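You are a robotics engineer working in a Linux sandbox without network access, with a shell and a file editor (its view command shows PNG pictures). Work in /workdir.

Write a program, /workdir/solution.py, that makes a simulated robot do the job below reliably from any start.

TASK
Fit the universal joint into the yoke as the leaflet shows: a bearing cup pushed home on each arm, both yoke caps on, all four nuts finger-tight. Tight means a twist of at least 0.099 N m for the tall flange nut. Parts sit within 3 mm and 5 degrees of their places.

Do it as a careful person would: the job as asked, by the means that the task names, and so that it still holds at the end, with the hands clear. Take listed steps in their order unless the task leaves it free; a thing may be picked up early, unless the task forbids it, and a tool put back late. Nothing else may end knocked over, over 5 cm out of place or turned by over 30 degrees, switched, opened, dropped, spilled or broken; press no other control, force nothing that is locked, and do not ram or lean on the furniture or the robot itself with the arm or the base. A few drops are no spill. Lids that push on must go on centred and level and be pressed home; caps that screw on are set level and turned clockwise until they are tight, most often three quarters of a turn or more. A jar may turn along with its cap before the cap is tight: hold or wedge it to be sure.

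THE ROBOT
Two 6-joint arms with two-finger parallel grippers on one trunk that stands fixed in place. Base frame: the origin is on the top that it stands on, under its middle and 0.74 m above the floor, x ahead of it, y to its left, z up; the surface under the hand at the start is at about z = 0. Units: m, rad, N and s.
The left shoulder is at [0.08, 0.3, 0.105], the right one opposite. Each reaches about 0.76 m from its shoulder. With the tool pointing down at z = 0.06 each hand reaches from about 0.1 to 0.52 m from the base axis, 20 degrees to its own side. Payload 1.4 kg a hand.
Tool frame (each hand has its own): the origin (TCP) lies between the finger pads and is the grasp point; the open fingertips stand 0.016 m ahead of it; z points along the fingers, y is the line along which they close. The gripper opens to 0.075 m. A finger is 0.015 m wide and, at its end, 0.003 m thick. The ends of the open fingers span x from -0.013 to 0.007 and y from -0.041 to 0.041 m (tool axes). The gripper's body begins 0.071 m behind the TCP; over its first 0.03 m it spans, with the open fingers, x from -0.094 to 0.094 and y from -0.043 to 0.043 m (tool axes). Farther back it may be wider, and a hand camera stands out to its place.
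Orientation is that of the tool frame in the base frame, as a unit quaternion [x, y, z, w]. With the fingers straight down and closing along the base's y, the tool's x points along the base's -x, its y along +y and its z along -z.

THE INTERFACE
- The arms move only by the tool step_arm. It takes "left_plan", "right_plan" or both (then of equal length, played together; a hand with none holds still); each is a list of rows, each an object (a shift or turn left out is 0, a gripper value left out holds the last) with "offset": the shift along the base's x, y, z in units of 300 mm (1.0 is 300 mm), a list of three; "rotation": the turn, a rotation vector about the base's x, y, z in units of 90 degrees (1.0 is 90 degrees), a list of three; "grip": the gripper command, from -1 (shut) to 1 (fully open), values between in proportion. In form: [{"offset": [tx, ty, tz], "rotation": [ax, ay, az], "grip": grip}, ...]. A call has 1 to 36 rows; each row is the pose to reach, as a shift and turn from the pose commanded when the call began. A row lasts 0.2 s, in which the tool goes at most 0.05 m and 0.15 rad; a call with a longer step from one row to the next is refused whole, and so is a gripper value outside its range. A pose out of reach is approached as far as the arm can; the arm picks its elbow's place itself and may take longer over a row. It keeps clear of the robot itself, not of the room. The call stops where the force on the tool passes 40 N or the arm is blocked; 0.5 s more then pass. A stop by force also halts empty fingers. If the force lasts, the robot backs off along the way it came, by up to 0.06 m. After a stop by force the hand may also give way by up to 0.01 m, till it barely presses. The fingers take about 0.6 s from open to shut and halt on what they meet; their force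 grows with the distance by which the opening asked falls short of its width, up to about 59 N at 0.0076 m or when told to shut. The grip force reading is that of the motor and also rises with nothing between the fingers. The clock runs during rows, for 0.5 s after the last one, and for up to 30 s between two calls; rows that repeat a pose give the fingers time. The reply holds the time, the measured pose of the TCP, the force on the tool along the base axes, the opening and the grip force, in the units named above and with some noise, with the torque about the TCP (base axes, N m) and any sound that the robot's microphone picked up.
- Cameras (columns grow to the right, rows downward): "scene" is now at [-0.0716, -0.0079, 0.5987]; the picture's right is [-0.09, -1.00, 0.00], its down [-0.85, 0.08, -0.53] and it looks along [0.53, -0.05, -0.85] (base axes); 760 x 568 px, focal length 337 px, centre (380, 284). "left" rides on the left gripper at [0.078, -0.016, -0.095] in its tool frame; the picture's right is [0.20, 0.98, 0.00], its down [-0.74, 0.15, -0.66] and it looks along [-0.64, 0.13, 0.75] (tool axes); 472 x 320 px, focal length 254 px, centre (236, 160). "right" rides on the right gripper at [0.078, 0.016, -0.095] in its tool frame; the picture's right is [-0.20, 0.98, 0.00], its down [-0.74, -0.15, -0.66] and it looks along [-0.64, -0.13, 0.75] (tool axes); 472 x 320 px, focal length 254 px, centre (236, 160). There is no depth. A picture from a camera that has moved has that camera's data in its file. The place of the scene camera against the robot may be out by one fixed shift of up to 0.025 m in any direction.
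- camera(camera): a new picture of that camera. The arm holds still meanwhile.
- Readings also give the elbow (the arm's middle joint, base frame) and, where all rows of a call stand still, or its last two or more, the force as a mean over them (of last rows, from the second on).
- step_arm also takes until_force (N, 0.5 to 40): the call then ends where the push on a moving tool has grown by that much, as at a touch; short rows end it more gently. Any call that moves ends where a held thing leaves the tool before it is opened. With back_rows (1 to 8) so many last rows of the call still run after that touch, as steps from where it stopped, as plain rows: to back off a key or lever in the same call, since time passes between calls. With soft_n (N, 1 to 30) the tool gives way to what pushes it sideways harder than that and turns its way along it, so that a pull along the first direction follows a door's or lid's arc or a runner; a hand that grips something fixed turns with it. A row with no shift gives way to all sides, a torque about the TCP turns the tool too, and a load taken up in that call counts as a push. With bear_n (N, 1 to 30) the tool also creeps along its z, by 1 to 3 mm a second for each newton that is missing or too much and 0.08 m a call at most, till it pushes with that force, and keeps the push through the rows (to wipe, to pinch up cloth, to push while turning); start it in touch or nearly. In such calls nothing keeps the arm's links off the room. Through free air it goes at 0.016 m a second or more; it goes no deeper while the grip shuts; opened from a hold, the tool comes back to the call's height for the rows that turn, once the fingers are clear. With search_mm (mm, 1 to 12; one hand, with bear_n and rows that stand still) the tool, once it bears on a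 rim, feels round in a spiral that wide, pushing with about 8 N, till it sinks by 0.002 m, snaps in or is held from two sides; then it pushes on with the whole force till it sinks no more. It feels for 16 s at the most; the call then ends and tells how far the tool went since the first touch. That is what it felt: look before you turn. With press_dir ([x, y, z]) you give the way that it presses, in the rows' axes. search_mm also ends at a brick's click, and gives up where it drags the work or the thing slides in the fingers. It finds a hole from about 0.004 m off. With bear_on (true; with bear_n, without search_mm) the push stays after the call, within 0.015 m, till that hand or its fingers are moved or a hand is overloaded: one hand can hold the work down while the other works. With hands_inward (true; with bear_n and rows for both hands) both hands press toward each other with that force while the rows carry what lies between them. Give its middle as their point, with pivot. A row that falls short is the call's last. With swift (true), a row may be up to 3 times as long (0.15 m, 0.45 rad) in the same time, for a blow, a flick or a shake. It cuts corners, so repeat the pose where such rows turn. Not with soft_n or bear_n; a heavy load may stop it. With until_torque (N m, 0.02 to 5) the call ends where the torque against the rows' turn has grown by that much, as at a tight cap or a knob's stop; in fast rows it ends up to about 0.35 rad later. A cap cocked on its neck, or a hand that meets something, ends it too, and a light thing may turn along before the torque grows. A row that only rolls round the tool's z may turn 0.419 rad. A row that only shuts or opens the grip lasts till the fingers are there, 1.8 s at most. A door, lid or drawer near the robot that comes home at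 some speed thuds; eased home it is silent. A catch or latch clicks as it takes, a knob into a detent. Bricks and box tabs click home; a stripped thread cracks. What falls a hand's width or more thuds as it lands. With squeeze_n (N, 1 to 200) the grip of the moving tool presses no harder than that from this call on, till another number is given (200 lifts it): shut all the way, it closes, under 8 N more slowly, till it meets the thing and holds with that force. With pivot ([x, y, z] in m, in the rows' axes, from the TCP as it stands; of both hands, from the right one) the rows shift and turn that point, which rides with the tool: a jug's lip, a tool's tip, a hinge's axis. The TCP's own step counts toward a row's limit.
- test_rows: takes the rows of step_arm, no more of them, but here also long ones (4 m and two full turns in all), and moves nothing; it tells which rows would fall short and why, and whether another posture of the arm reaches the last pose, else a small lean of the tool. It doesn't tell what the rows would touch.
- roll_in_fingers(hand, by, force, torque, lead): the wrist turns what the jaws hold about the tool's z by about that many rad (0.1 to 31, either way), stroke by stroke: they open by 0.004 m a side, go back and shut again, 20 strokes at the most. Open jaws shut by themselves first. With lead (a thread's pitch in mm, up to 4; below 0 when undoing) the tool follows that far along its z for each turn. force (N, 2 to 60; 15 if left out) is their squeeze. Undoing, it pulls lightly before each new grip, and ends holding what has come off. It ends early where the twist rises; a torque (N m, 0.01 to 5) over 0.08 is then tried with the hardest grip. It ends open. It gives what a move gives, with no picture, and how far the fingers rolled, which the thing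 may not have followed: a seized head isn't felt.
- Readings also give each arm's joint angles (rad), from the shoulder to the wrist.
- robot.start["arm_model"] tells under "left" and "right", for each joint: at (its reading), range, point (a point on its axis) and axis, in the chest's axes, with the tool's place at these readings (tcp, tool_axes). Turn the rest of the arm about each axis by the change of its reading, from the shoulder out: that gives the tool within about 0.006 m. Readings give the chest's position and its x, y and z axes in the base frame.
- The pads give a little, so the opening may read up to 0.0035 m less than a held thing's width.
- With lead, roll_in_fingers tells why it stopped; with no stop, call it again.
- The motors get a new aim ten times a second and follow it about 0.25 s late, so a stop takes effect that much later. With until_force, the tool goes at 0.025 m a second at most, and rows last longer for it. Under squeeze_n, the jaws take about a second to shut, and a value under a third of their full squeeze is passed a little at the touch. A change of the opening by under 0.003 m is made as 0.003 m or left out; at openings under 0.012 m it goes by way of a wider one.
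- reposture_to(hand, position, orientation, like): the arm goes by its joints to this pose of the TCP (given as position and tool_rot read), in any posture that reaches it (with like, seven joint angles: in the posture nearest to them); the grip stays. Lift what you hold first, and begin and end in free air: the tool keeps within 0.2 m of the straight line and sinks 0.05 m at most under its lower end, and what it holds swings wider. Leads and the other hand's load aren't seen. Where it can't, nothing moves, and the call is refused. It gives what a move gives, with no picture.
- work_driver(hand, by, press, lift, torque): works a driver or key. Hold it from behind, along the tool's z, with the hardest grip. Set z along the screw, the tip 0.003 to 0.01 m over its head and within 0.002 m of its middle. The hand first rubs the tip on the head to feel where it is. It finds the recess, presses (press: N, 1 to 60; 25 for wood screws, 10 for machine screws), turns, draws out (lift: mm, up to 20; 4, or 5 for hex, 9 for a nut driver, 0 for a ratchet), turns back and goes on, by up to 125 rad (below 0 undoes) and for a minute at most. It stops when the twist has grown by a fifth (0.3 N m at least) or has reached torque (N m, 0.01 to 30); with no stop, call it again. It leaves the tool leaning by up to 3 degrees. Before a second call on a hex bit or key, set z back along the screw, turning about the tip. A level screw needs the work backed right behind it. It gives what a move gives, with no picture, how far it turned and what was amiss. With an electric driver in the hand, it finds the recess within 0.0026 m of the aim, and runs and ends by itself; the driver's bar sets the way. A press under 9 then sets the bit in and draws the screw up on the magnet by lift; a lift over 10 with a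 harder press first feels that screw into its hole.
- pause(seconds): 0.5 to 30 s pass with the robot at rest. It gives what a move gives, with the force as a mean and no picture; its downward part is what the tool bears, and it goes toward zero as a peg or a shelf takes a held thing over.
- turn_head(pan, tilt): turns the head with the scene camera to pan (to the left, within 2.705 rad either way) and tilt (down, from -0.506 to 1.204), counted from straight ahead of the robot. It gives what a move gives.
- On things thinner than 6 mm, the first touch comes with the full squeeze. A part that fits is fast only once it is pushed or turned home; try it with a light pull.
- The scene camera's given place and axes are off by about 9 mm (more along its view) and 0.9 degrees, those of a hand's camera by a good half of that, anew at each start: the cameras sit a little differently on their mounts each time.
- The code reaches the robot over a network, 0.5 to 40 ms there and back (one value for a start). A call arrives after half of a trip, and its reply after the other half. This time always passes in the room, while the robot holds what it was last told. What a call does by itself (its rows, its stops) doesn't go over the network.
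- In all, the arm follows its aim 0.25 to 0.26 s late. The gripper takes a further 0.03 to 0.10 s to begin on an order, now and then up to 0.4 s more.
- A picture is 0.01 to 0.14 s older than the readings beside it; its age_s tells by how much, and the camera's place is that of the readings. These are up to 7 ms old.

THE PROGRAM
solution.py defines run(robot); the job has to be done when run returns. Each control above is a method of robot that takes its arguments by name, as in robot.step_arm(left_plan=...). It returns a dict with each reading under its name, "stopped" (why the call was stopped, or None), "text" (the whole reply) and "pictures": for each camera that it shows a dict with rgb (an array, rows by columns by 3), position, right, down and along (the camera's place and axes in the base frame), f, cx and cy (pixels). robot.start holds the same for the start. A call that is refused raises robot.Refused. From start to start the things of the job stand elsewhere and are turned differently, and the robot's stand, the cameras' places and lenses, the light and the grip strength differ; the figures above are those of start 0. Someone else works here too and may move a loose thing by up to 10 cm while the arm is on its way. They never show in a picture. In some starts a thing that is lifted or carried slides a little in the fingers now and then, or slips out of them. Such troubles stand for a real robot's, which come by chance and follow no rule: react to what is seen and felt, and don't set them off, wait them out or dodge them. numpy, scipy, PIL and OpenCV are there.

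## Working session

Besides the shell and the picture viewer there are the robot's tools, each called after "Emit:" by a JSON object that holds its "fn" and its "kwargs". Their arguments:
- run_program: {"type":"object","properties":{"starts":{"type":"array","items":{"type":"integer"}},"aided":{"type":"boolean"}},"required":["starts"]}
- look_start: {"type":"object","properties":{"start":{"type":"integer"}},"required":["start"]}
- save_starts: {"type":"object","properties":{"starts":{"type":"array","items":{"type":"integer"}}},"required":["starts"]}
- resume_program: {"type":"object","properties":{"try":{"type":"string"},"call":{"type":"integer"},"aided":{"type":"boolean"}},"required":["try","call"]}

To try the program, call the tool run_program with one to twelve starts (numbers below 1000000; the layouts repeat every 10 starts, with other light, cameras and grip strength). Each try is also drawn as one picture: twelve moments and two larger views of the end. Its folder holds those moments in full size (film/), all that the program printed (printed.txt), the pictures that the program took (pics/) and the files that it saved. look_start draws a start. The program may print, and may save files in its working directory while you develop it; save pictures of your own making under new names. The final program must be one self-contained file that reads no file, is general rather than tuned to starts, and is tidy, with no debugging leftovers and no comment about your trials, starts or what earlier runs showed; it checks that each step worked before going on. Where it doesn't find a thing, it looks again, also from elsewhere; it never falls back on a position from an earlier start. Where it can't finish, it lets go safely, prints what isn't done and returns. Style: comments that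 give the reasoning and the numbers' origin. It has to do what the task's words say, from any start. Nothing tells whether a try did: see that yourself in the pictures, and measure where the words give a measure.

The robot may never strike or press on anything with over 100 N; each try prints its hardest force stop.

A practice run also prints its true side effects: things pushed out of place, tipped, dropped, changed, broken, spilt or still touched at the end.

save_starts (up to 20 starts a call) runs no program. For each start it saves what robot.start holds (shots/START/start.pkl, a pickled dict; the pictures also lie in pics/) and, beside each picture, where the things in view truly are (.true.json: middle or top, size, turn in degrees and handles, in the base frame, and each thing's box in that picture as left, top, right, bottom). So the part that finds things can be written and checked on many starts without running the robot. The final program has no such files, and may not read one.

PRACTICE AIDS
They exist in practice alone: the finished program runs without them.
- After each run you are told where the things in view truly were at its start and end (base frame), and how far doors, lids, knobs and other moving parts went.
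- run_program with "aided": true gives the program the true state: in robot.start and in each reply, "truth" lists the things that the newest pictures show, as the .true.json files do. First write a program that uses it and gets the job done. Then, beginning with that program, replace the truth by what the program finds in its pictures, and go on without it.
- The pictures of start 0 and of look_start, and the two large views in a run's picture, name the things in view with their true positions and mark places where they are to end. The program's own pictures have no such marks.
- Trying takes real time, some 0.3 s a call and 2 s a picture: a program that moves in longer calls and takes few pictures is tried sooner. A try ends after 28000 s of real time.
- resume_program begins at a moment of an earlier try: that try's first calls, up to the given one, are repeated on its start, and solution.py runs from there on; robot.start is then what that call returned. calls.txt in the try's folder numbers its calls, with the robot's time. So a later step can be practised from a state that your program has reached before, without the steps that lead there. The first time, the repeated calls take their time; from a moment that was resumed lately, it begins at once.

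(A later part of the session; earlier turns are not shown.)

```bash
cd /workdir && ls -la . src tools && wc -l src/*
```

```text
.:
total 100
drwxr-xr-x 10 agent agent  4096 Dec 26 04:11 .
drwxr-xr-x 22 root  root   4096 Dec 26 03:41 ..
drwxr-xr-x  2 agent agent  4096 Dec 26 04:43 __pycache__
drwxr-xr-x  2 agent agent  4096 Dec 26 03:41 pics
drwxr-xr-x 17 agent agent  4096 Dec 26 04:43 runs
drwxr-xr-x 42 agent agent  4096 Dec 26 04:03 shots
-rw-r--r--  1 agent agent 57176 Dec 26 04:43 solution.py
drwxr-xr-x  2 agent agent  4096 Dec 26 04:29 src
drwxr-xr-x  3 agent agent  4096 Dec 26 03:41 start0
drwxr-xr-x  2 agent agent  4096 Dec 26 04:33 tools
drwxr-xr-x  2 agent agent  4096 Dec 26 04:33 v

src:
total 104
drwxr-xr-x  2 agent agent  4096 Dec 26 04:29 .
drwxr-xr-x 10 agent agent  4096 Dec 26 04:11 ..
-rw-r--r--  1 agent agent 18227 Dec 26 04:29 arm.py
-rw-r--r--  1 agent agent  2881 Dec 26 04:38 dbg.py
-rw-r--r--  1 agent agent  1908 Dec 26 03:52 e1.py
-rw-r--r--  1 agent agent  1056 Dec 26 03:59 e2.py
-rw-r--r--  1 agent agent   729 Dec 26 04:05 e3.py
-rw-r--r--  1 agent agent  4898 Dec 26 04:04 fit0.py
-rw-r--r--  1 agent agent  6278 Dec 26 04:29 geo.py
-rw-r--r--  1 agent agent  8669 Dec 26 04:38 parts.py
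-rw-r--r--  1 agent agent 11773 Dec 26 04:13 vision.py
-rw-r--r--  1 agent agent  8542 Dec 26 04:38 xa.py
-rw-r--r--  1 agent agent   806 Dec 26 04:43 xb.py
-rw-r--r--  1 agent agent  3411 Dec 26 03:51 xlib.py

tools:
total 84
drwxr-xr-x  2 agent agent 4096 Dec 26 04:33 .
drwxr-xr-x 10 agent agent 4096 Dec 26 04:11 ..
-rw-r--r--  1 agent agent 1520 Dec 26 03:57 ba.py
-rw-r--r--  1 agent agent  722 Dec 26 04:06 c1.py
-rw-r--r--  1 agent agent  241 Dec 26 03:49 crop.py
-rw-r--r--  1 agent agent  667 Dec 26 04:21 ds.py
-rw-r--r--  1 agent agent  331 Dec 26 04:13 env.py
-rw-r--r--  1 agent agent 4518 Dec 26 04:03 f1.py
-rw-r--r--  1 agent agent  867 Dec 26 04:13 f2.py
-rwxr-xr-x  1 agent agent  125 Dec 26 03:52 mk.sh
-rw-r--r--  1 agent agent 3249 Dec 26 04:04 p1.py
-rw-r--r--  1 agent agent  931 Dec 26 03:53 sheet.py
-rw-r--r--  1 agent agent 1025 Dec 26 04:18 t1.py
-rw-r--r--  1 agent agent  974 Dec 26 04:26 t2.py
-rw-r--r--  1 agent agent  675 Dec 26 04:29 t3.py
-rw-r--r--  1 agent agent 1679 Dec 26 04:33 t4.py
-rw-r--r--  1 agent agent 2911 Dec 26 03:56 tri.py
-rw-r--r--  1 agent agent  105 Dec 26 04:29 x.sh
-rw-r--r--  1 agent agent 2504 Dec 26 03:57 y1.py
-rw-r--r--  1 agent agent 1947 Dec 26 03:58 y2.py
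  369 src/arm.py
   58 src/dbg.py
   47 src/e1.py
   22 src/e2.py
   19 src/e3.py
   98 src/fit0.py
  165 src/geo.py
  190 src/parts.py
  205 src/vision.py
  177 src/xa.py
   15 src/xb.py
   63 src/xlib.py
 1428 total
```

```bash
cd /workdir && cat src/geo.py src/parts.py
```

```text
import itertools
import math

import cv2
import numpy as np
from scipy.optimize import least_squares
from scipy.sparse.csgraph import dijkstra
from scipy.spatial import ConvexHull
from scipy.spatial.transform import Rotation

MM = 0.001
DEG = math.pi / 180
EX, EY, EZ = np.eye(3)


# ---------------------------------------------------------------- poses (4 x 4)

def turn(vector):
    return Rotation.from_rotvec(np.array(vector, float)).as_matrix()


def turn_vector(matrix):
    return Rotation.from_matrix(matrix).as_rotvec()


def pose(place=(0, 0, 0), axes=None):
    T = np.eye(4)
    T[:3, 3] = place
    if axes is not None:
        T[:3, :3] = axes
    return T


def spin(vector):
    return pose(axes=turn(vector))


def inverse(T):
    return pose(-T[:3, :3].T @ T[:3, 3], T[:3, :3].T)


def carry(T, points):
    return np.asarray(points, float) @ T[:3, :3].T + T[:3, 3]


def gap(A, B):
    """Shift and turn (six numbers, outer axes) that take pose A to pose B."""
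    return np.r_[B[:3, 3] - A[:3, 3], turn_vector(B[:3, :3] @ A[:3, :3].T)]


def nudged(T, step):
    """The pose whose gap from T is step."""
    return pose(T[:3, 3] + step[:3], turn(step[3:]) @ T[:3, :3])


def size(vector):
    return float(np.linalg.norm(vector))


def unit(vectors):
    vectors = np.asarray(vectors, float)
    return vectors / (np.linalg.norm(vectors, axis=-1, keepdims=True) + 1e-12)


def wrap(angle, period=2 * math.pi):
    return (angle + period / 2) % period - period / 2


def heading(vector):
    return math.atan2(vector[1], vector[0])


def circle(centre, axis, radius, count, arc=(0, 360)):
    """Points round an axis. Round a level axis the arc from 0 to 180 degrees is the lower half."""
    u = unit(np.cross(axis, EZ if abs(unit(axis)[2]) < 0.9 else EY))
    angles = (arc[0] + (np.arange(count)[:, None] + 0.5) / count * (arc[1] - arc[0])) * DEG
    return np.add(centre, radius * (np.cos(angles) * u + np.sin(angles) * np.cross(unit(axis), u)))


def grid(*axes):
    return np.array(list(itertools.product(*axes)), float)


def belief(shift_mm, turn_deg, axes=np.eye(3)):
    """How firmly a pose is known (inverse covariance), from its spreads along and about the axes."""
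    spreads = np.r_[np.ones(3) * shift_mm * MM, np.ones(3) * turn_deg * DEG]
    both = np.kron(np.eye(2), axes)
    return both @ np.diag(spreads ** -2.0) @ both.T


# ---------------------------------------------------------------- shapes

class Shape:
    """A part as a camera sees it: edges to look for, convex pieces that hide things. Given in mm."""

    def __init__(self):
        self.points, self.tangents = np.zeros((0, 3)), np.zeros((0, 3))
        self.weights, self.radii = np.zeros(0), np.zeros(0)
        self.planes, self.first_plane, self.corners = np.zeros((0, 4)), [], np.zeros((0, 3))
        self.reach = 0.0
        self.spots, self.spot_colours = np.zeros((0, 3)), []

    def _edge(self, points, tangents, weight, radius=0.0):
        count = len(points)
        self.points = np.vstack([self.points, np.asarray(points) * MM])
        self.tangents = np.vstack([self.tangents, np.broadcast_to(unit(tangents), (count, 3))])
        self.weights = np.r_[self.weights, np.full(count, weight)]
        self.radii = np.r_[self.radii, np.full(count, radius * MM)]

    def line(self, a, b, count, weight=1.0, radius=0.0):
        a, b = np.array(a, float), np.array(b, float)
        self._edge(a + np.outer((np.arange(count) + 0.7) / (count + 0.4), b - a), b - a, weight, radius)

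    def ring(self, centre, axis, radius, count, weight=1.0, arc=(0, 360)):
        points = circle(centre, axis, radius, count, arc)
        self._edge(points, np.cross(axis, points - centre), weight)

    def flanks(self, a, b, radius, count, weight=1.0):
        """The two outlines of a cylinder; they move round it with the eye."""
        for side in (1, -1):
            self.line(a, b, count, weight, side * radius)

    def paint(self, colour, spots):
        """Points of the surface that have a telling colour."""
        self.spots = np.vstack([self.spots, np.array(spots, float) * MM])
        self.spot_colours += [colour] * len(spots)

    def solid(self, corners):
        corners = np.array(corners, float) * MM
        self.first_plane.append(len(self.planes))
        self.planes = np.vstack([self.planes, np.unique(ConvexHull(corners).equations.round(7), axis=0)])
        self.corners = np.vstack([self.corners, corners])
        self.reach = np.linalg.norm(self.corners, axis=1).max()

    def block(self, xs, ys, zs):
        self.solid(grid(xs, ys, zs))

    def rod(self, a, b, radius, end_radius=None, sides=12):
        axis = np.subtract(b, a)
        self.solid(np.vstack([circle(a, axis, radius, sides), circle(b, axis, end_radius or radius, sides)]))

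    def outline(self, eye):
        """Edge points as seen from the eye (in the part's frame)."""
        to_eye = eye - self.points
        to_eye -= self.tangents * (to_eye * self.tangents).sum(1, keepdims=True)
        sine = np.clip(np.abs(self.radii) / (np.linalg.norm(to_eye, axis=1) + 1e-9), 0, 1)[:, None]
        to_eye, radii = unit(to_eye), self.radii[:, None]
        return self.points + radii * np.sqrt(1 - sine ** 2) * np.cross(self.tangents, to_eye) + np.abs(radii) * sine * to_eye

    def hides(self, eye, points, margin):
        """Which points are behind or in a piece, grown by the margin, as seen from the eye."""
        if not len(points):
            return np.zeros(0, bool)
        depth = (points @ self.planes[:, :3].T + self.planes[:, 3] - margin).astype(np.float32)
        slope = ((eye - points) @ self.planes[:, :3].T).astype(np.float32)
        with np.errstate(divide="ignore", invalid="ignore"):
            crossing = -depth / slope
        enter = np.maximum.reduceat(np.where(slope < 0, crossing, 0), self.first_plane, axis=1)
        leave = np.minimum.reduceat(np.where(slope >= 0, crossing, 1), self.first_plane, axis=1)
        return (np.maximum(enter, 0) < np.minimum(leave, 1)).any(1)

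    def distance(self, points):
        """A lower bound of each point's distance from the part, below 0 inside it."""
        depth = points @ self.planes[:, :3].T + self.planes[:, 3]
        return np.maximum.reduceat(depth, self.first_plane, axis=1).min(1)


# The measures below (mm) are those of the kit and of the gripper, taken from close pictures.
# The yoke's frame: origin on the bench under its middle, x from saddle to saddle, z up.
AXIS_HEIGHT = 66        # top of the saddles, and the height of the seated spider's arms
STUD_X, STUD_Y, STUD_TOP = 33, 23, 97
PLATE_TOP, BOARD_TOP = 8, 8
ARM_END = 38.5          # half the spider's span
CUP_HALF, CUP_RADIUS = 8.2, 13.5
CAP_HEIGHT, NUT_HEIGHT = 19, 13
FINGER_TIP = 16         # ahead of the TCP


def yoke_shape():
    s, top = Shape(), AXIS_HEIGHT
    s.block((-70, 70), (-52, 52), (0, PLATE_TOP))
    s.rod((0, 0, PLATE_TOP), (0, 0, 32), 24)
    s.block((-40.5, 40.5), (-32.5, 32.5), (32, 42))
    s.rod((0, 0, top - 15.7), (0, 0, top - 12.5), 22.6, sides=24)
    s.ring((0, 0, top - 12.5), EZ, 22.6, 48)
    s.ring((0, 0, top - 15.7), EZ, 22.6, 48)
    s.paint("yellow", np.vstack([circle((0, 0, top - 12.5), EZ, r, 12) for r in (8, 18)]))
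    s.paint("blue", np.vstack([grid((-64, -48, 48, 64), (-20, 0, 20), [PLATE_TOP]),
                               grid((-36, -12, 12, 36), (-45, 45), [PLATE_TOP])]))
    for a in (1, -1):
        s.line((-69.7, a * 51.8, 8.6), (69.7, a * 51.8, 8.6), 24)
        s.line((a * 69.7, -51.8, 8.6), (a * 69.7, 51.8, 8.6), 18)
        s.line((-40, a * 32.7, 34), (40, a * 32.7, 34), 14, 0.4)
        s.line((a * 40.7, -32, 34), (a * 40.7, 32, 34), 12, 0.4)
        s.block((a * 25, a * 41), (-32.8, 32.8), (42, top - 14))
        for x in (25, 41):
            s.ring((a * x, 0, top), EX, 14, 14, arc=(10, 170))
        for b in (1, -1):
            foot, head = (a * STUD_X, b * STUD_Y, top), (a * STUD_X, b * STUD_Y, STUD_TOP - 1)
            s.rod(foot, head, 4)
            s.flanks(foot, head, 4, 10)
            s.ring(foot, EZ, 4, 10)
            s.ring(head + EZ, EZ, 3, 10)
            s.paint("bright", np.linspace(foot, head, 5)[1:])
            pin = np.array([a * 14.55, b * 14.55, top - 12.5])
            s.rod(pin, pin + 9 * EZ, 2.6, sides=8)
            s.flanks(pin, pin + 5 * EZ, 2.6, 2, 0.5)
            s.rod((a * 56, b * 38, PLATE_TOP), (a * 56, b * 38, 15), 7.5, sides=8)
            s.ring((a * 56, b * 38, 11), EZ, 8.3, 14, 0.5)
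            s.paint("bright", [(a * 56, b * 38, 15)])
            s.block((a * 25, a * 41), (b * 14, b * 32.8), (42, top))
            s.solid([(a * x, b * y, top - z) for x in (25, 41) for y, z in ((3, 14), (14, 14), (14, 4))])
            s.paint("brown", grid((a * 27, a * 39), (b * 16.5, b * 30), [top]))
            for x in (25, 41):
                s.line((a * x, b * 14, top), (a * x, b * 32.8, top), 6)
                s.line((a * x, b * 32.8, 42), (a * x, b * 32.8, top), 7)
            for y in (14, 32.8):
                s.line((a * 25, b * y, top), (a * 41, b * y, top), 5)
    return s


def spider_shape():
    s = Shape()
    s.rod(-9.5 * EZ, 9.5 * EZ, 17, sides=16)
    for face in (EZ, -EZ):
        s.rod(9.5 * face, 12 * face, 17, 14.5, sides=16)
        s.ring(12 * face, EZ, 14.5, 28, 0.5)
        s.ring(9.5 * face, EZ, 17, 28)
        s.paint("dull", np.vstack([circle(12 * face, EZ, r, 8) for r in (5, 11)]))
    for arm in (EX, -EX, EY, -EY):
        s.rod(12 * arm, 24 * arm, 10)
        s.rod(24 * arm, (ARM_END - 1.6) * arm, 8)
        s.flanks(16 * arm, 24 * arm, 10, 3)
        s.flanks(24 * arm, (ARM_END - 1.6) * arm, 8, 5)
        s.ring(24 * arm, arm, 10, 16, 0.5)
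        s.ring(24 * arm, arm, 8, 16)
        s.ring((ARM_END - 1.6) * arm, arm, 8, 14, 0.5)
        s.ring(ARM_END * arm, arm, 6.6, 14)
        s.paint("dull", circle(21 * arm, arm, 10, 8))
        s.paint("bright", np.vstack([circle(x * arm, arm, 8, 10) for x in (27, 33)]))
    return s


def cup_shape():
    """The mouth, with its black seal, faces +x."""
    s, end, seal = Shape(), CUP_HALF * EX, (CUP_HALF - 2.6) * EX
    s.rod(-end, seal, CUP_RADIUS, sides=20)
    s.rod(seal, end, 13, sides=20)
    s.flanks(-end, seal, CUP_RADIUS, 7)
    s.ring(-end, EX, CUP_RADIUS, 36)
    s.ring(seal, EX, CUP_RADIUS, 36)
    s.ring(end, EX, 13, 36)
    s.paint("dark", np.vstack([circle((seal + end) / 2, EX, 13, 24), circle(end, EX, 11, 12)]))
    s.paint("bright", np.vstack([circle(x * EX, EX, CUP_RADIUS, 16) for x in (-5, 2)]))
    return s


def cap_shape():
    """The origin lies in the middle of the block; the arch opens to -z."""
    s, h = Shape(), CAP_HEIGHT / 2
    s.block((-33, 33), (-8, 8), (14 - h, h))
    s.paint("dark", np.vstack([grid(np.linspace(-30, 30, 11), (-5, 5), [h]), grid((-29, -18, 18, 29), (-5, 5), [-h]),
                               grid((-29, -18, 18, 29), (-8, 8), (-5, 5))]))
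    for a in (1, -1):
        s.block((a * 14, a * 33), (-8, 8), (-h, h))
        s.solid([(a * x, y, z - h) for y in (-8, 8) for x, z in ((3, 14), (14, 14), (14, 4))])
        s.line((-33, a * 7.9, h), (33, a * 7.9, h), 24)
        s.ring((0, a * 7.9, -h), EY, 14, 16, arc=(190, 350))
        for z in (-h, h):
            s.line((a * 33, -8, z), (a * 33, 8, z), 6)
            s.ring((a * STUD_Y, 0, z), EZ, 4.35, 16)
        for b in (1, -1):
            s.line((a * 33, b * 7.9, -h), (a * 33, b * 7.9, h), 6)
            s.line((a * 14, b * 7.9, -h), (a * 33, b * 7.9, -h), 6)
    return s


def nut_shape():
    """The origin lies at half height; the flange is at -z and two flats face along y."""
    s, h = Shape(), NUT_HEIGHT / 2
    corners = [7.45 * np.array([math.cos(k * 60 * DEG), math.sin(k * 60 * DEG), 0]) for k in range(7)]
    s.rod(-h * EZ, (1 - h) * EZ, 8.2)
    s.solid([corner + z * EZ for corner in corners for z in (1 - h, h)])
    s.ring(h * EZ, EZ, 4, 20)
    s.ring(-h * EZ, EZ, 4, 20)
    s.ring((0.7 - h) * EZ, EZ, 8.2, 28)
    for a, b in zip(corners, corners[1:]):
        s.line(a + h * EZ, b + h * EZ, 4)
        s.line(a + (2 - h) * EZ, a + h * EZ, 4, 0.5)
        s.paint("grey", [(a + b) / 2 + z * EZ for z in (-1, 3)])
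    for z in (-h, h):
        s.paint("grey", circle(z * EZ, EZ, 5.4, 12))
        s.paint("dull", circle(z * EZ, EZ, 1.8, 8))
    return s


# A finger's sections from the tip back: z, front x, back x, inner face's y, outer face's y.
FINGER_SECTIONS = ((14.8, 5.9, -4.8, 0.1, 2.8), (4.8, 6.1, -14.3, 0.1, 4.6), (-5.2, 6, -23, 0.4, 6.3),
                   (-18.2, 6.5, -34.7, 1.2, 9.4), (-33.2, 6.5, -48.4, 2.2, 16), (-49.2, 6.4, -62.6, 3.1, 22.6))


def finger_shape(side):
    """One finger in the tool's frame, as it stands when the gripper is shut."""
    s = Shape()
    sections = [np.array([(front, side * inner, z), (front, side * outer, z), (back, side * inner, z),
                          (back, side * (0.4 * inner + 0.6 * outer), z)])
                for z, front, back, inner, outer in FINGER_SECTIONS]
    s.line(sections[0][0], sections[0][1], 2, 2)
    s.line(sections[0][0], sections[0][2], 4)
    for a, b in zip(sections, sections[1:]):
        s.solid(np.vstack([a, b]))
        s.line(a[1], b[1], 7)
        s.line(a[2], b[2], 7)
        s.paint("dull", [(a + b).mean(0) / 2 * [0, 1, 1] + 6.6 * EX])
    s.block((-94, 7), (side * 3, side * 25), (-72, -49))
    return s


def finger_skin():
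    """Points on the finger at +y, close enough together that no stud fits between them.

    It is taken as a plain wedge, a little fuller than it looks.
    """
    points = []
    for z in (16, 12, 7, 1, -5, -11, -17, -24, -32, -40, -48):
        back, outer = np.interp(z, (-48, 12.5, 16), (-62, -7, -7)), np.interp(z, (-48, 16), (22, 2.6))
        points += list(np.linspace((7, outer, z), (back, outer, z), 2 + int((7 - back) / 7)))
        points += [(7, 0, z), (back, 0, z)]
    return np.array(points) * MM


def board_shape():
    """The wooden board with its four cradles; the origin is on the bench under its middle."""
    s = Shape()
    s.block((-108, 108), (-58, 58), (0, BOARD_TOP))
    s.paint("wood", grid(np.linspace(-98, 98, 8), (-48, -20, 8), [BOARD_TOP]))
    for a in (1, -1):
        s.line((-108, a * 58, BOARD_TOP), (108, a * 58, BOARD_TOP), 30)
        s.line((a * 108, -58, BOARD_TOP), (a * 108, 58, BOARD_TOP), 16)
    for x in CRADLES_X:
        s.block((x - 14, x + 14), (CRADLES_Y - 13, CRADLES_Y + 13), (BOARD_TOP, 15))
    return s


def leaflet_shape():
    """The leaflet on its stand, as a wedge. It faces -y; the origin is under its middle."""
    s = Shape()
    s.solid([(x, y, z) for x in (-210, 210) for y, z in ((-96, 0), (40, 265), (60, 265), (96, 0))])
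    return s


CRADLES_X, CRADLES_Y = (-84, -28, 28, 84), 32
BOARD, LEAFLET, FINGER_SKIN = board_shape(), leaflet_shape(), finger_skin()
YOKE, SPIDER, CUP, CAP, NUT = yoke_shape(), spider_shape(), cup_shape(), cap_shape(), nut_shape()
FINGERS = {side: finger_shape(side) for side in (1, -1)}
```

```bash
cd /workdir && cat src/vision.py
```

```text
# ---------------------------------------------------------------- pictures

# Tints as (log red/blue, log green/the other two), counted from the bench's green: that takes
# out each camera's colour cast, and being ratios they do not change in a shadow.
TINTS = {"green": (0, 0), "wood": (0.52, -0.13), "yellow": (1.53, 0.32), "blue": (-0.45, -0.13),
         "brown": (0.45, -0.23), "grey": (0.12, -0.18)}


class Match:
    """A shape's pose in a picture, the share of its edges that were found, and how firm the pose is."""

    def __init__(self, place, share, count, firmness):
        self.place, self.share, self.count, self.firmness = place, share, count, firmness


class Picture:
    def __init__(self, shot, bench_tint=None):
        self.smooth = cv2.GaussianBlur(shot["rgb"].astype(np.float32), (0, 0), 0.6)
        self.f, self.centre = shot["f"], np.array([shot["cx"], shot["cy"]]) - 0.5
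        self.extent = np.array(self.smooth.shape[1::-1])
        u, _, v = np.linalg.svd(np.array([shot["right"], shot["down"], shot["along"]]).T)
        self.told = pose(shot["position"], u @ v)
        self.camera = self.told
        self.in_front = []      # (shape, pose in the camera's frame) of the camera's own fingers
        logs = np.log(self.smooth + 4)
        tint = np.dstack([logs[..., 0] - logs[..., 2], logs[..., 1] - (logs[..., 0] + logs[..., 2]) / 2])
        self.light = self.smooth.mean(2)
        bench = (tint[..., 1] > 0.13) & (np.abs(tint[..., 0] + 0.05) < 0.3) & (self.light > 40)
        if bench.mean() > 0.1:
            bench_tint = (np.median(tint[bench], axis=0), float(np.median(self.light[bench])))
        self.bench_tint = bench_tint or (np.array([-0.05, 0.19]), 90.0)
        self.tint = (tint - self.bench_tint[0]).astype(np.float32)
        self.light /= self.bench_tint[1]
        self._maps = {}

    def project(self, points):
        q = carry(inverse(self.camera), points)
        return q[..., :2] / np.maximum(q[..., 2:], 0.005) * self.f + self.centre

    def rays(self, pixels):
        flat = (np.asarray(pixels, float) - self.centre) / self.f
        return np.concatenate([flat, np.ones_like(flat[..., :1])], -1) @ self.camera[:3, :3].T

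    def on_level(self, pixels, height):
        """Where the rays through these pixels meet a level plane."""
        rays = self.rays(pixels)
        return self.camera[:3, 3] + rays * (height - self.camera[2, 3]) / np.minimum(rays[..., 2:], -0.02)

    def inside(self, pixels, border=3):
        return ((pixels > border) & (pixels < self.extent - 1 - border)).all(-1)

    def visible(self, points, others=()):
        """Which points are in the picture and behind neither the fingers nor the other things."""
        seen = self.inside(self.project(points)) & (carry(inverse(self.camera), points)[:, 2] > 0.02)
        for shape, place in [(s, self.camera @ T) for s, T in self.in_front] + list(others):
            back, index = inverse(place), np.flatnonzero(seen)
            seen[index] = ~shape.hides(carry(back, self.camera[:3, 3]), carry(back, points[index]), 0.6 * MM)
        return seen

    def trace(self, shape, place, others=()):
        """The visible edge points of a shape: weights, places, pixels and normals in the picture."""
        eye = carry(inverse(place), self.camera[:3, 3])
        local = shape.outline(eye)
        index = np.flatnonzero(~shape.hides(eye, local, -0.3 * MM))
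        index = index[self.visible(carry(place, local[index]), others)]
        points = carry(place, local[index])
        pixels = self.project(points)
        along = self.project(points + 1e-4 * shape.tangents[index] @ place[:3, :3].T) - pixels
        return shape.weights[index], points, pixels, unit(along[:, ::-1] * [1, -1])

    def nearest_edges(self, pixels, normals, reach):
        """For each point: how far along its normal a colour step lies (pixels), and how clear it is."""
        steps = np.arange(-reach - 1, reach + 1.01, 0.5)
        line = pixels[:, None] + steps[:, None] * normals[:, None]
        side = normals[:, None, ::-1] * [1, -1]
        colours = sum(cv2.remap(self.smooth, (line + k * side).astype(np.float32), None, cv2.INTER_CUBIC,
                                borderMode=cv2.BORDER_REPLICATE) for k in (-1, 0, 1)) / 3
        slope = np.linalg.norm(colours[:, 2:] - colours[:, :-2], axis=2)
        middle, steps = slope[:, 1:-1], steps[2:-2]
        clear = middle / (middle + 6 + 0.08 * colours[:, 2:-2].mean(2))
        peak = (middle > slope[:, :-2]) & (middle >= slope[:, 2:])
        merit = peak * clear * np.exp(-0.5 * (steps / (0.6 * reach)) ** 2)
        rows, k = np.arange(len(pixels)), merit.argmax(1)
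        a, b, c = slope[rows, k], slope[rows, k + 1], slope[rows, k + 2]
        found = merit[rows, k] > 0
        return found * (steps[k] + 0.25 * (a - c) / np.minimum(a - 2 * b + c, -1e-6)), found * clear[rows, k]

    def fit(self, pieces, start, expected, firmness, others=(), reaches=(4, 3, 2, 2)):
        """Move a rigid group of (shape, pose in the group) till its edges lie on the picture's.

        Beside the edges, the expected pose pulls with the given firmness.
        """
        place, seen, share, count = start, np.zeros((6, 6)), 0.0, 0
        for reach in reaches:
            placed = [(shape, place @ T) for shape, T in pieces]
            traces = [self.trace(*one, placed[:k] + placed[k + 1:] + list(others)) for k, one in enumerate(placed)]
            weights, points, pixels, normals = (np.concatenate(column) for column in zip(*traces))
            if len(points) < 12:
                return Match(start, 0.0, 0, np.zeros((6, 6)))
            offsets, clear = self.nearest_edges(pixels, normals, reach)
            q = carry(inverse(self.camera), points)
            push = (np.c_[normals, -(normals * q[:, :2]).sum(1) / q[:, 2]] * self.f / q[:, 2:]) @ self.camera[:3, :3].T
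            slopes = np.c_[push, np.cross(points - place[:3, 3], push)]
            step, pull = np.zeros(6), firmness @ gap(place, expected)
            for _ in range(5):
                left = offsets - slopes @ step
                trust = weights * clear ** 2 / (1 + (left / (0.2 * reach)) ** 2) / (0.25 * reach) ** 2
                seen = slopes.T @ (slopes * trust[:, None])
                step = np.linalg.solve(seen + firmness, slopes.T @ (trust * offsets) + pull)
            place, count = nudged(place, step), len(points)
            share = float(np.average((np.abs(left) < 0.8) & (clear > 0.2), weights=weights))
        return Match(place, share, count, seen)

    def like(self, name, slack=1.0):
        """From 1 to 0: how near each pixel's tint is to a named one."""
        a, b = TINTS[name]
        spread = slack * (0.09 + 0.25 * abs(a)), slack * (0.055 + 0.2 * abs(b))
        return np.exp(-0.5 * (((self.tint[..., 0] - a) / spread[0]) ** 2 + ((self.tint[..., 1] - b) / spread[1]) ** 2))

    def map(self, name):
        """From 1 to below 0: how well each pixel suits a colour, or an edge in one of 8 directions."""
        if name not in self._maps:
            if name in range(8):
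                gx, gy = (cv2.Sobel(self.smooth, cv2.CV_32F, *d) / 8 for d in ((1, 0), (0, 1)))
                xx, xy, yy = (gx * gx).sum(2), (gx * gy).sum(2), (gy * gy).sum(2)
                slope, angle = np.sqrt(xx + yy), 0.5 * np.arctan2(2 * xy, xx - yy)
                clear = slope / (slope + 6 + 0.08 * self.smooth.mean(2))
                for k in range(8):      # 0.27 is the mean of the eighth power of a cosine
                    aligned = clear * (np.cos(angle - k * math.pi / 8) ** 8 - 0.27)
                    self._maps[k] = cv2.GaussianBlur(aligned.astype(np.float32), (0, 0), 0.8)
                return self._maps[name]
            if name == "ground":
                value = np.max([self.like(n) for n in ("green", "wood", "blue")], 0) * np.clip(self.light / 0.3, 0, 1)
            elif name == "dark":
                value = np.clip((0.65 - self.light) / 0.25, 0, 1) * self.like("grey", 2.2)
            elif name == "dull":
                value = np.clip((1.15 - self.light) / 0.4, 0, 1) * self.like("grey", 1.3)
            elif name == "bright":
                value = np.clip((self.light - 0.7) / 0.5, 0, 1) * self.like("grey", 1.6) * (1 - self.like("green"))
            else:
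                value = self.like(name)
            self._maps[name] = (value - 0.5).astype(np.float32)
        return self._maps[name]

    def template(self, pieces, place, others=(), alone=False):
        """What the picture should show of a group: (map, pixel, weight), the weights adding up to 1 or 2.

        Alone: bench, board or plate should show all round it.
        """
        placed = [(shape, place @ T) for shape, T in pieces]
        edges, colours, rim = [], [], []
        for k, (shape, T) in enumerate(placed):
            rest = placed[:k] + placed[k + 1:] + list(others)
            weights, points, pixels, normals = self.trace(shape, T, rest)
            directions = np.round(np.arctan2(normals[:, 1], normals[:, 0]) / (math.pi / 8)).astype(int) % 8
            edges += zip(directions.tolist(), pixels, weights)
            eye = carry(inverse(T), self.camera[:3, 3])
            spots = carry(T, shape.spots)
            seen = ~shape.hides(eye, shape.spots + 0.3 * MM * unit(eye - shape.spots), -0.2 * MM) & self.visible(spots, rest)
            colours += [(name, pixel, 1.0) for name, pixel, ok in zip(shape.spot_colours, self.project(spots), seen) if ok]
            if alone and len(points):
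                beside = np.vstack([pixels[::3] + way * 3 * normals[::3] for way in (1, -1)])
                far = self.camera[:3, 3] + unit(self.rays(beside)) * (size(eye) + 0.05)
                free = ~shape.hides(eye, carry(inverse(T), far), 2 * size(eye) / self.f) & self.visible(far, rest)
                rim += [("ground", pixel, 1.0) for pixel in beside[free]]
        if len(edges) < 12:
            return []
        return [(name, pixel, share * weight / sum(entry[2] for entry in group))
                for group, share in ((edges, 1.0), (colours, 0.35), (rim, 0.2)) for name, pixel, weight in group]

    def slide(self, template, radius):
        """The best score of a template within so many pixels of where it is, and the shift to there."""
        span = 2 * radius + 1
        scores, padded = np.zeros((span, span), np.float32), {}
        for name, pixel, weight in template:
            if name not in padded:
                padded[name] = np.pad(self.map(name), radius)
            x, y = int(pixel[0] + 0.5), int(pixel[1] + 0.5)
            scores += np.float32(weight) * padded[name][y:y + span, x:x + span]
        y, x = np.unravel_index(scores.argmax(), scores.shape)
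        return float(scores[y, x]), np.array([x - radius, y - radius])

    def search(self, pieces, places, radius, others=(), alone=False, level=True):
        """Slide a group about each of the places; (score, pose), best first.

        Level: it keeps its height, else its distance from the camera.
        """
        results = []
        for place in places:
            template = self.template(pieces, place, others, alone)
            if template:
                score, shift = self.slide(template, radius)
                middle = np.mean([pixel for _, pixel, _ in template], axis=0)
                if level:
                    moved = np.diff(self.on_level([middle, middle + shift], place[2, 3]), axis=0)[0]
                else:
                    moved = np.diff(self.rays([middle, middle + shift]), axis=0)[0] * carry(inverse(self.camera), place[:3, 3])[2]
                results.append((score, pose(moved) @ place))
        return sorted(results, key=lambda result: -result[0])


def single(shape):
    return [(shape, np.eye(4))]
```

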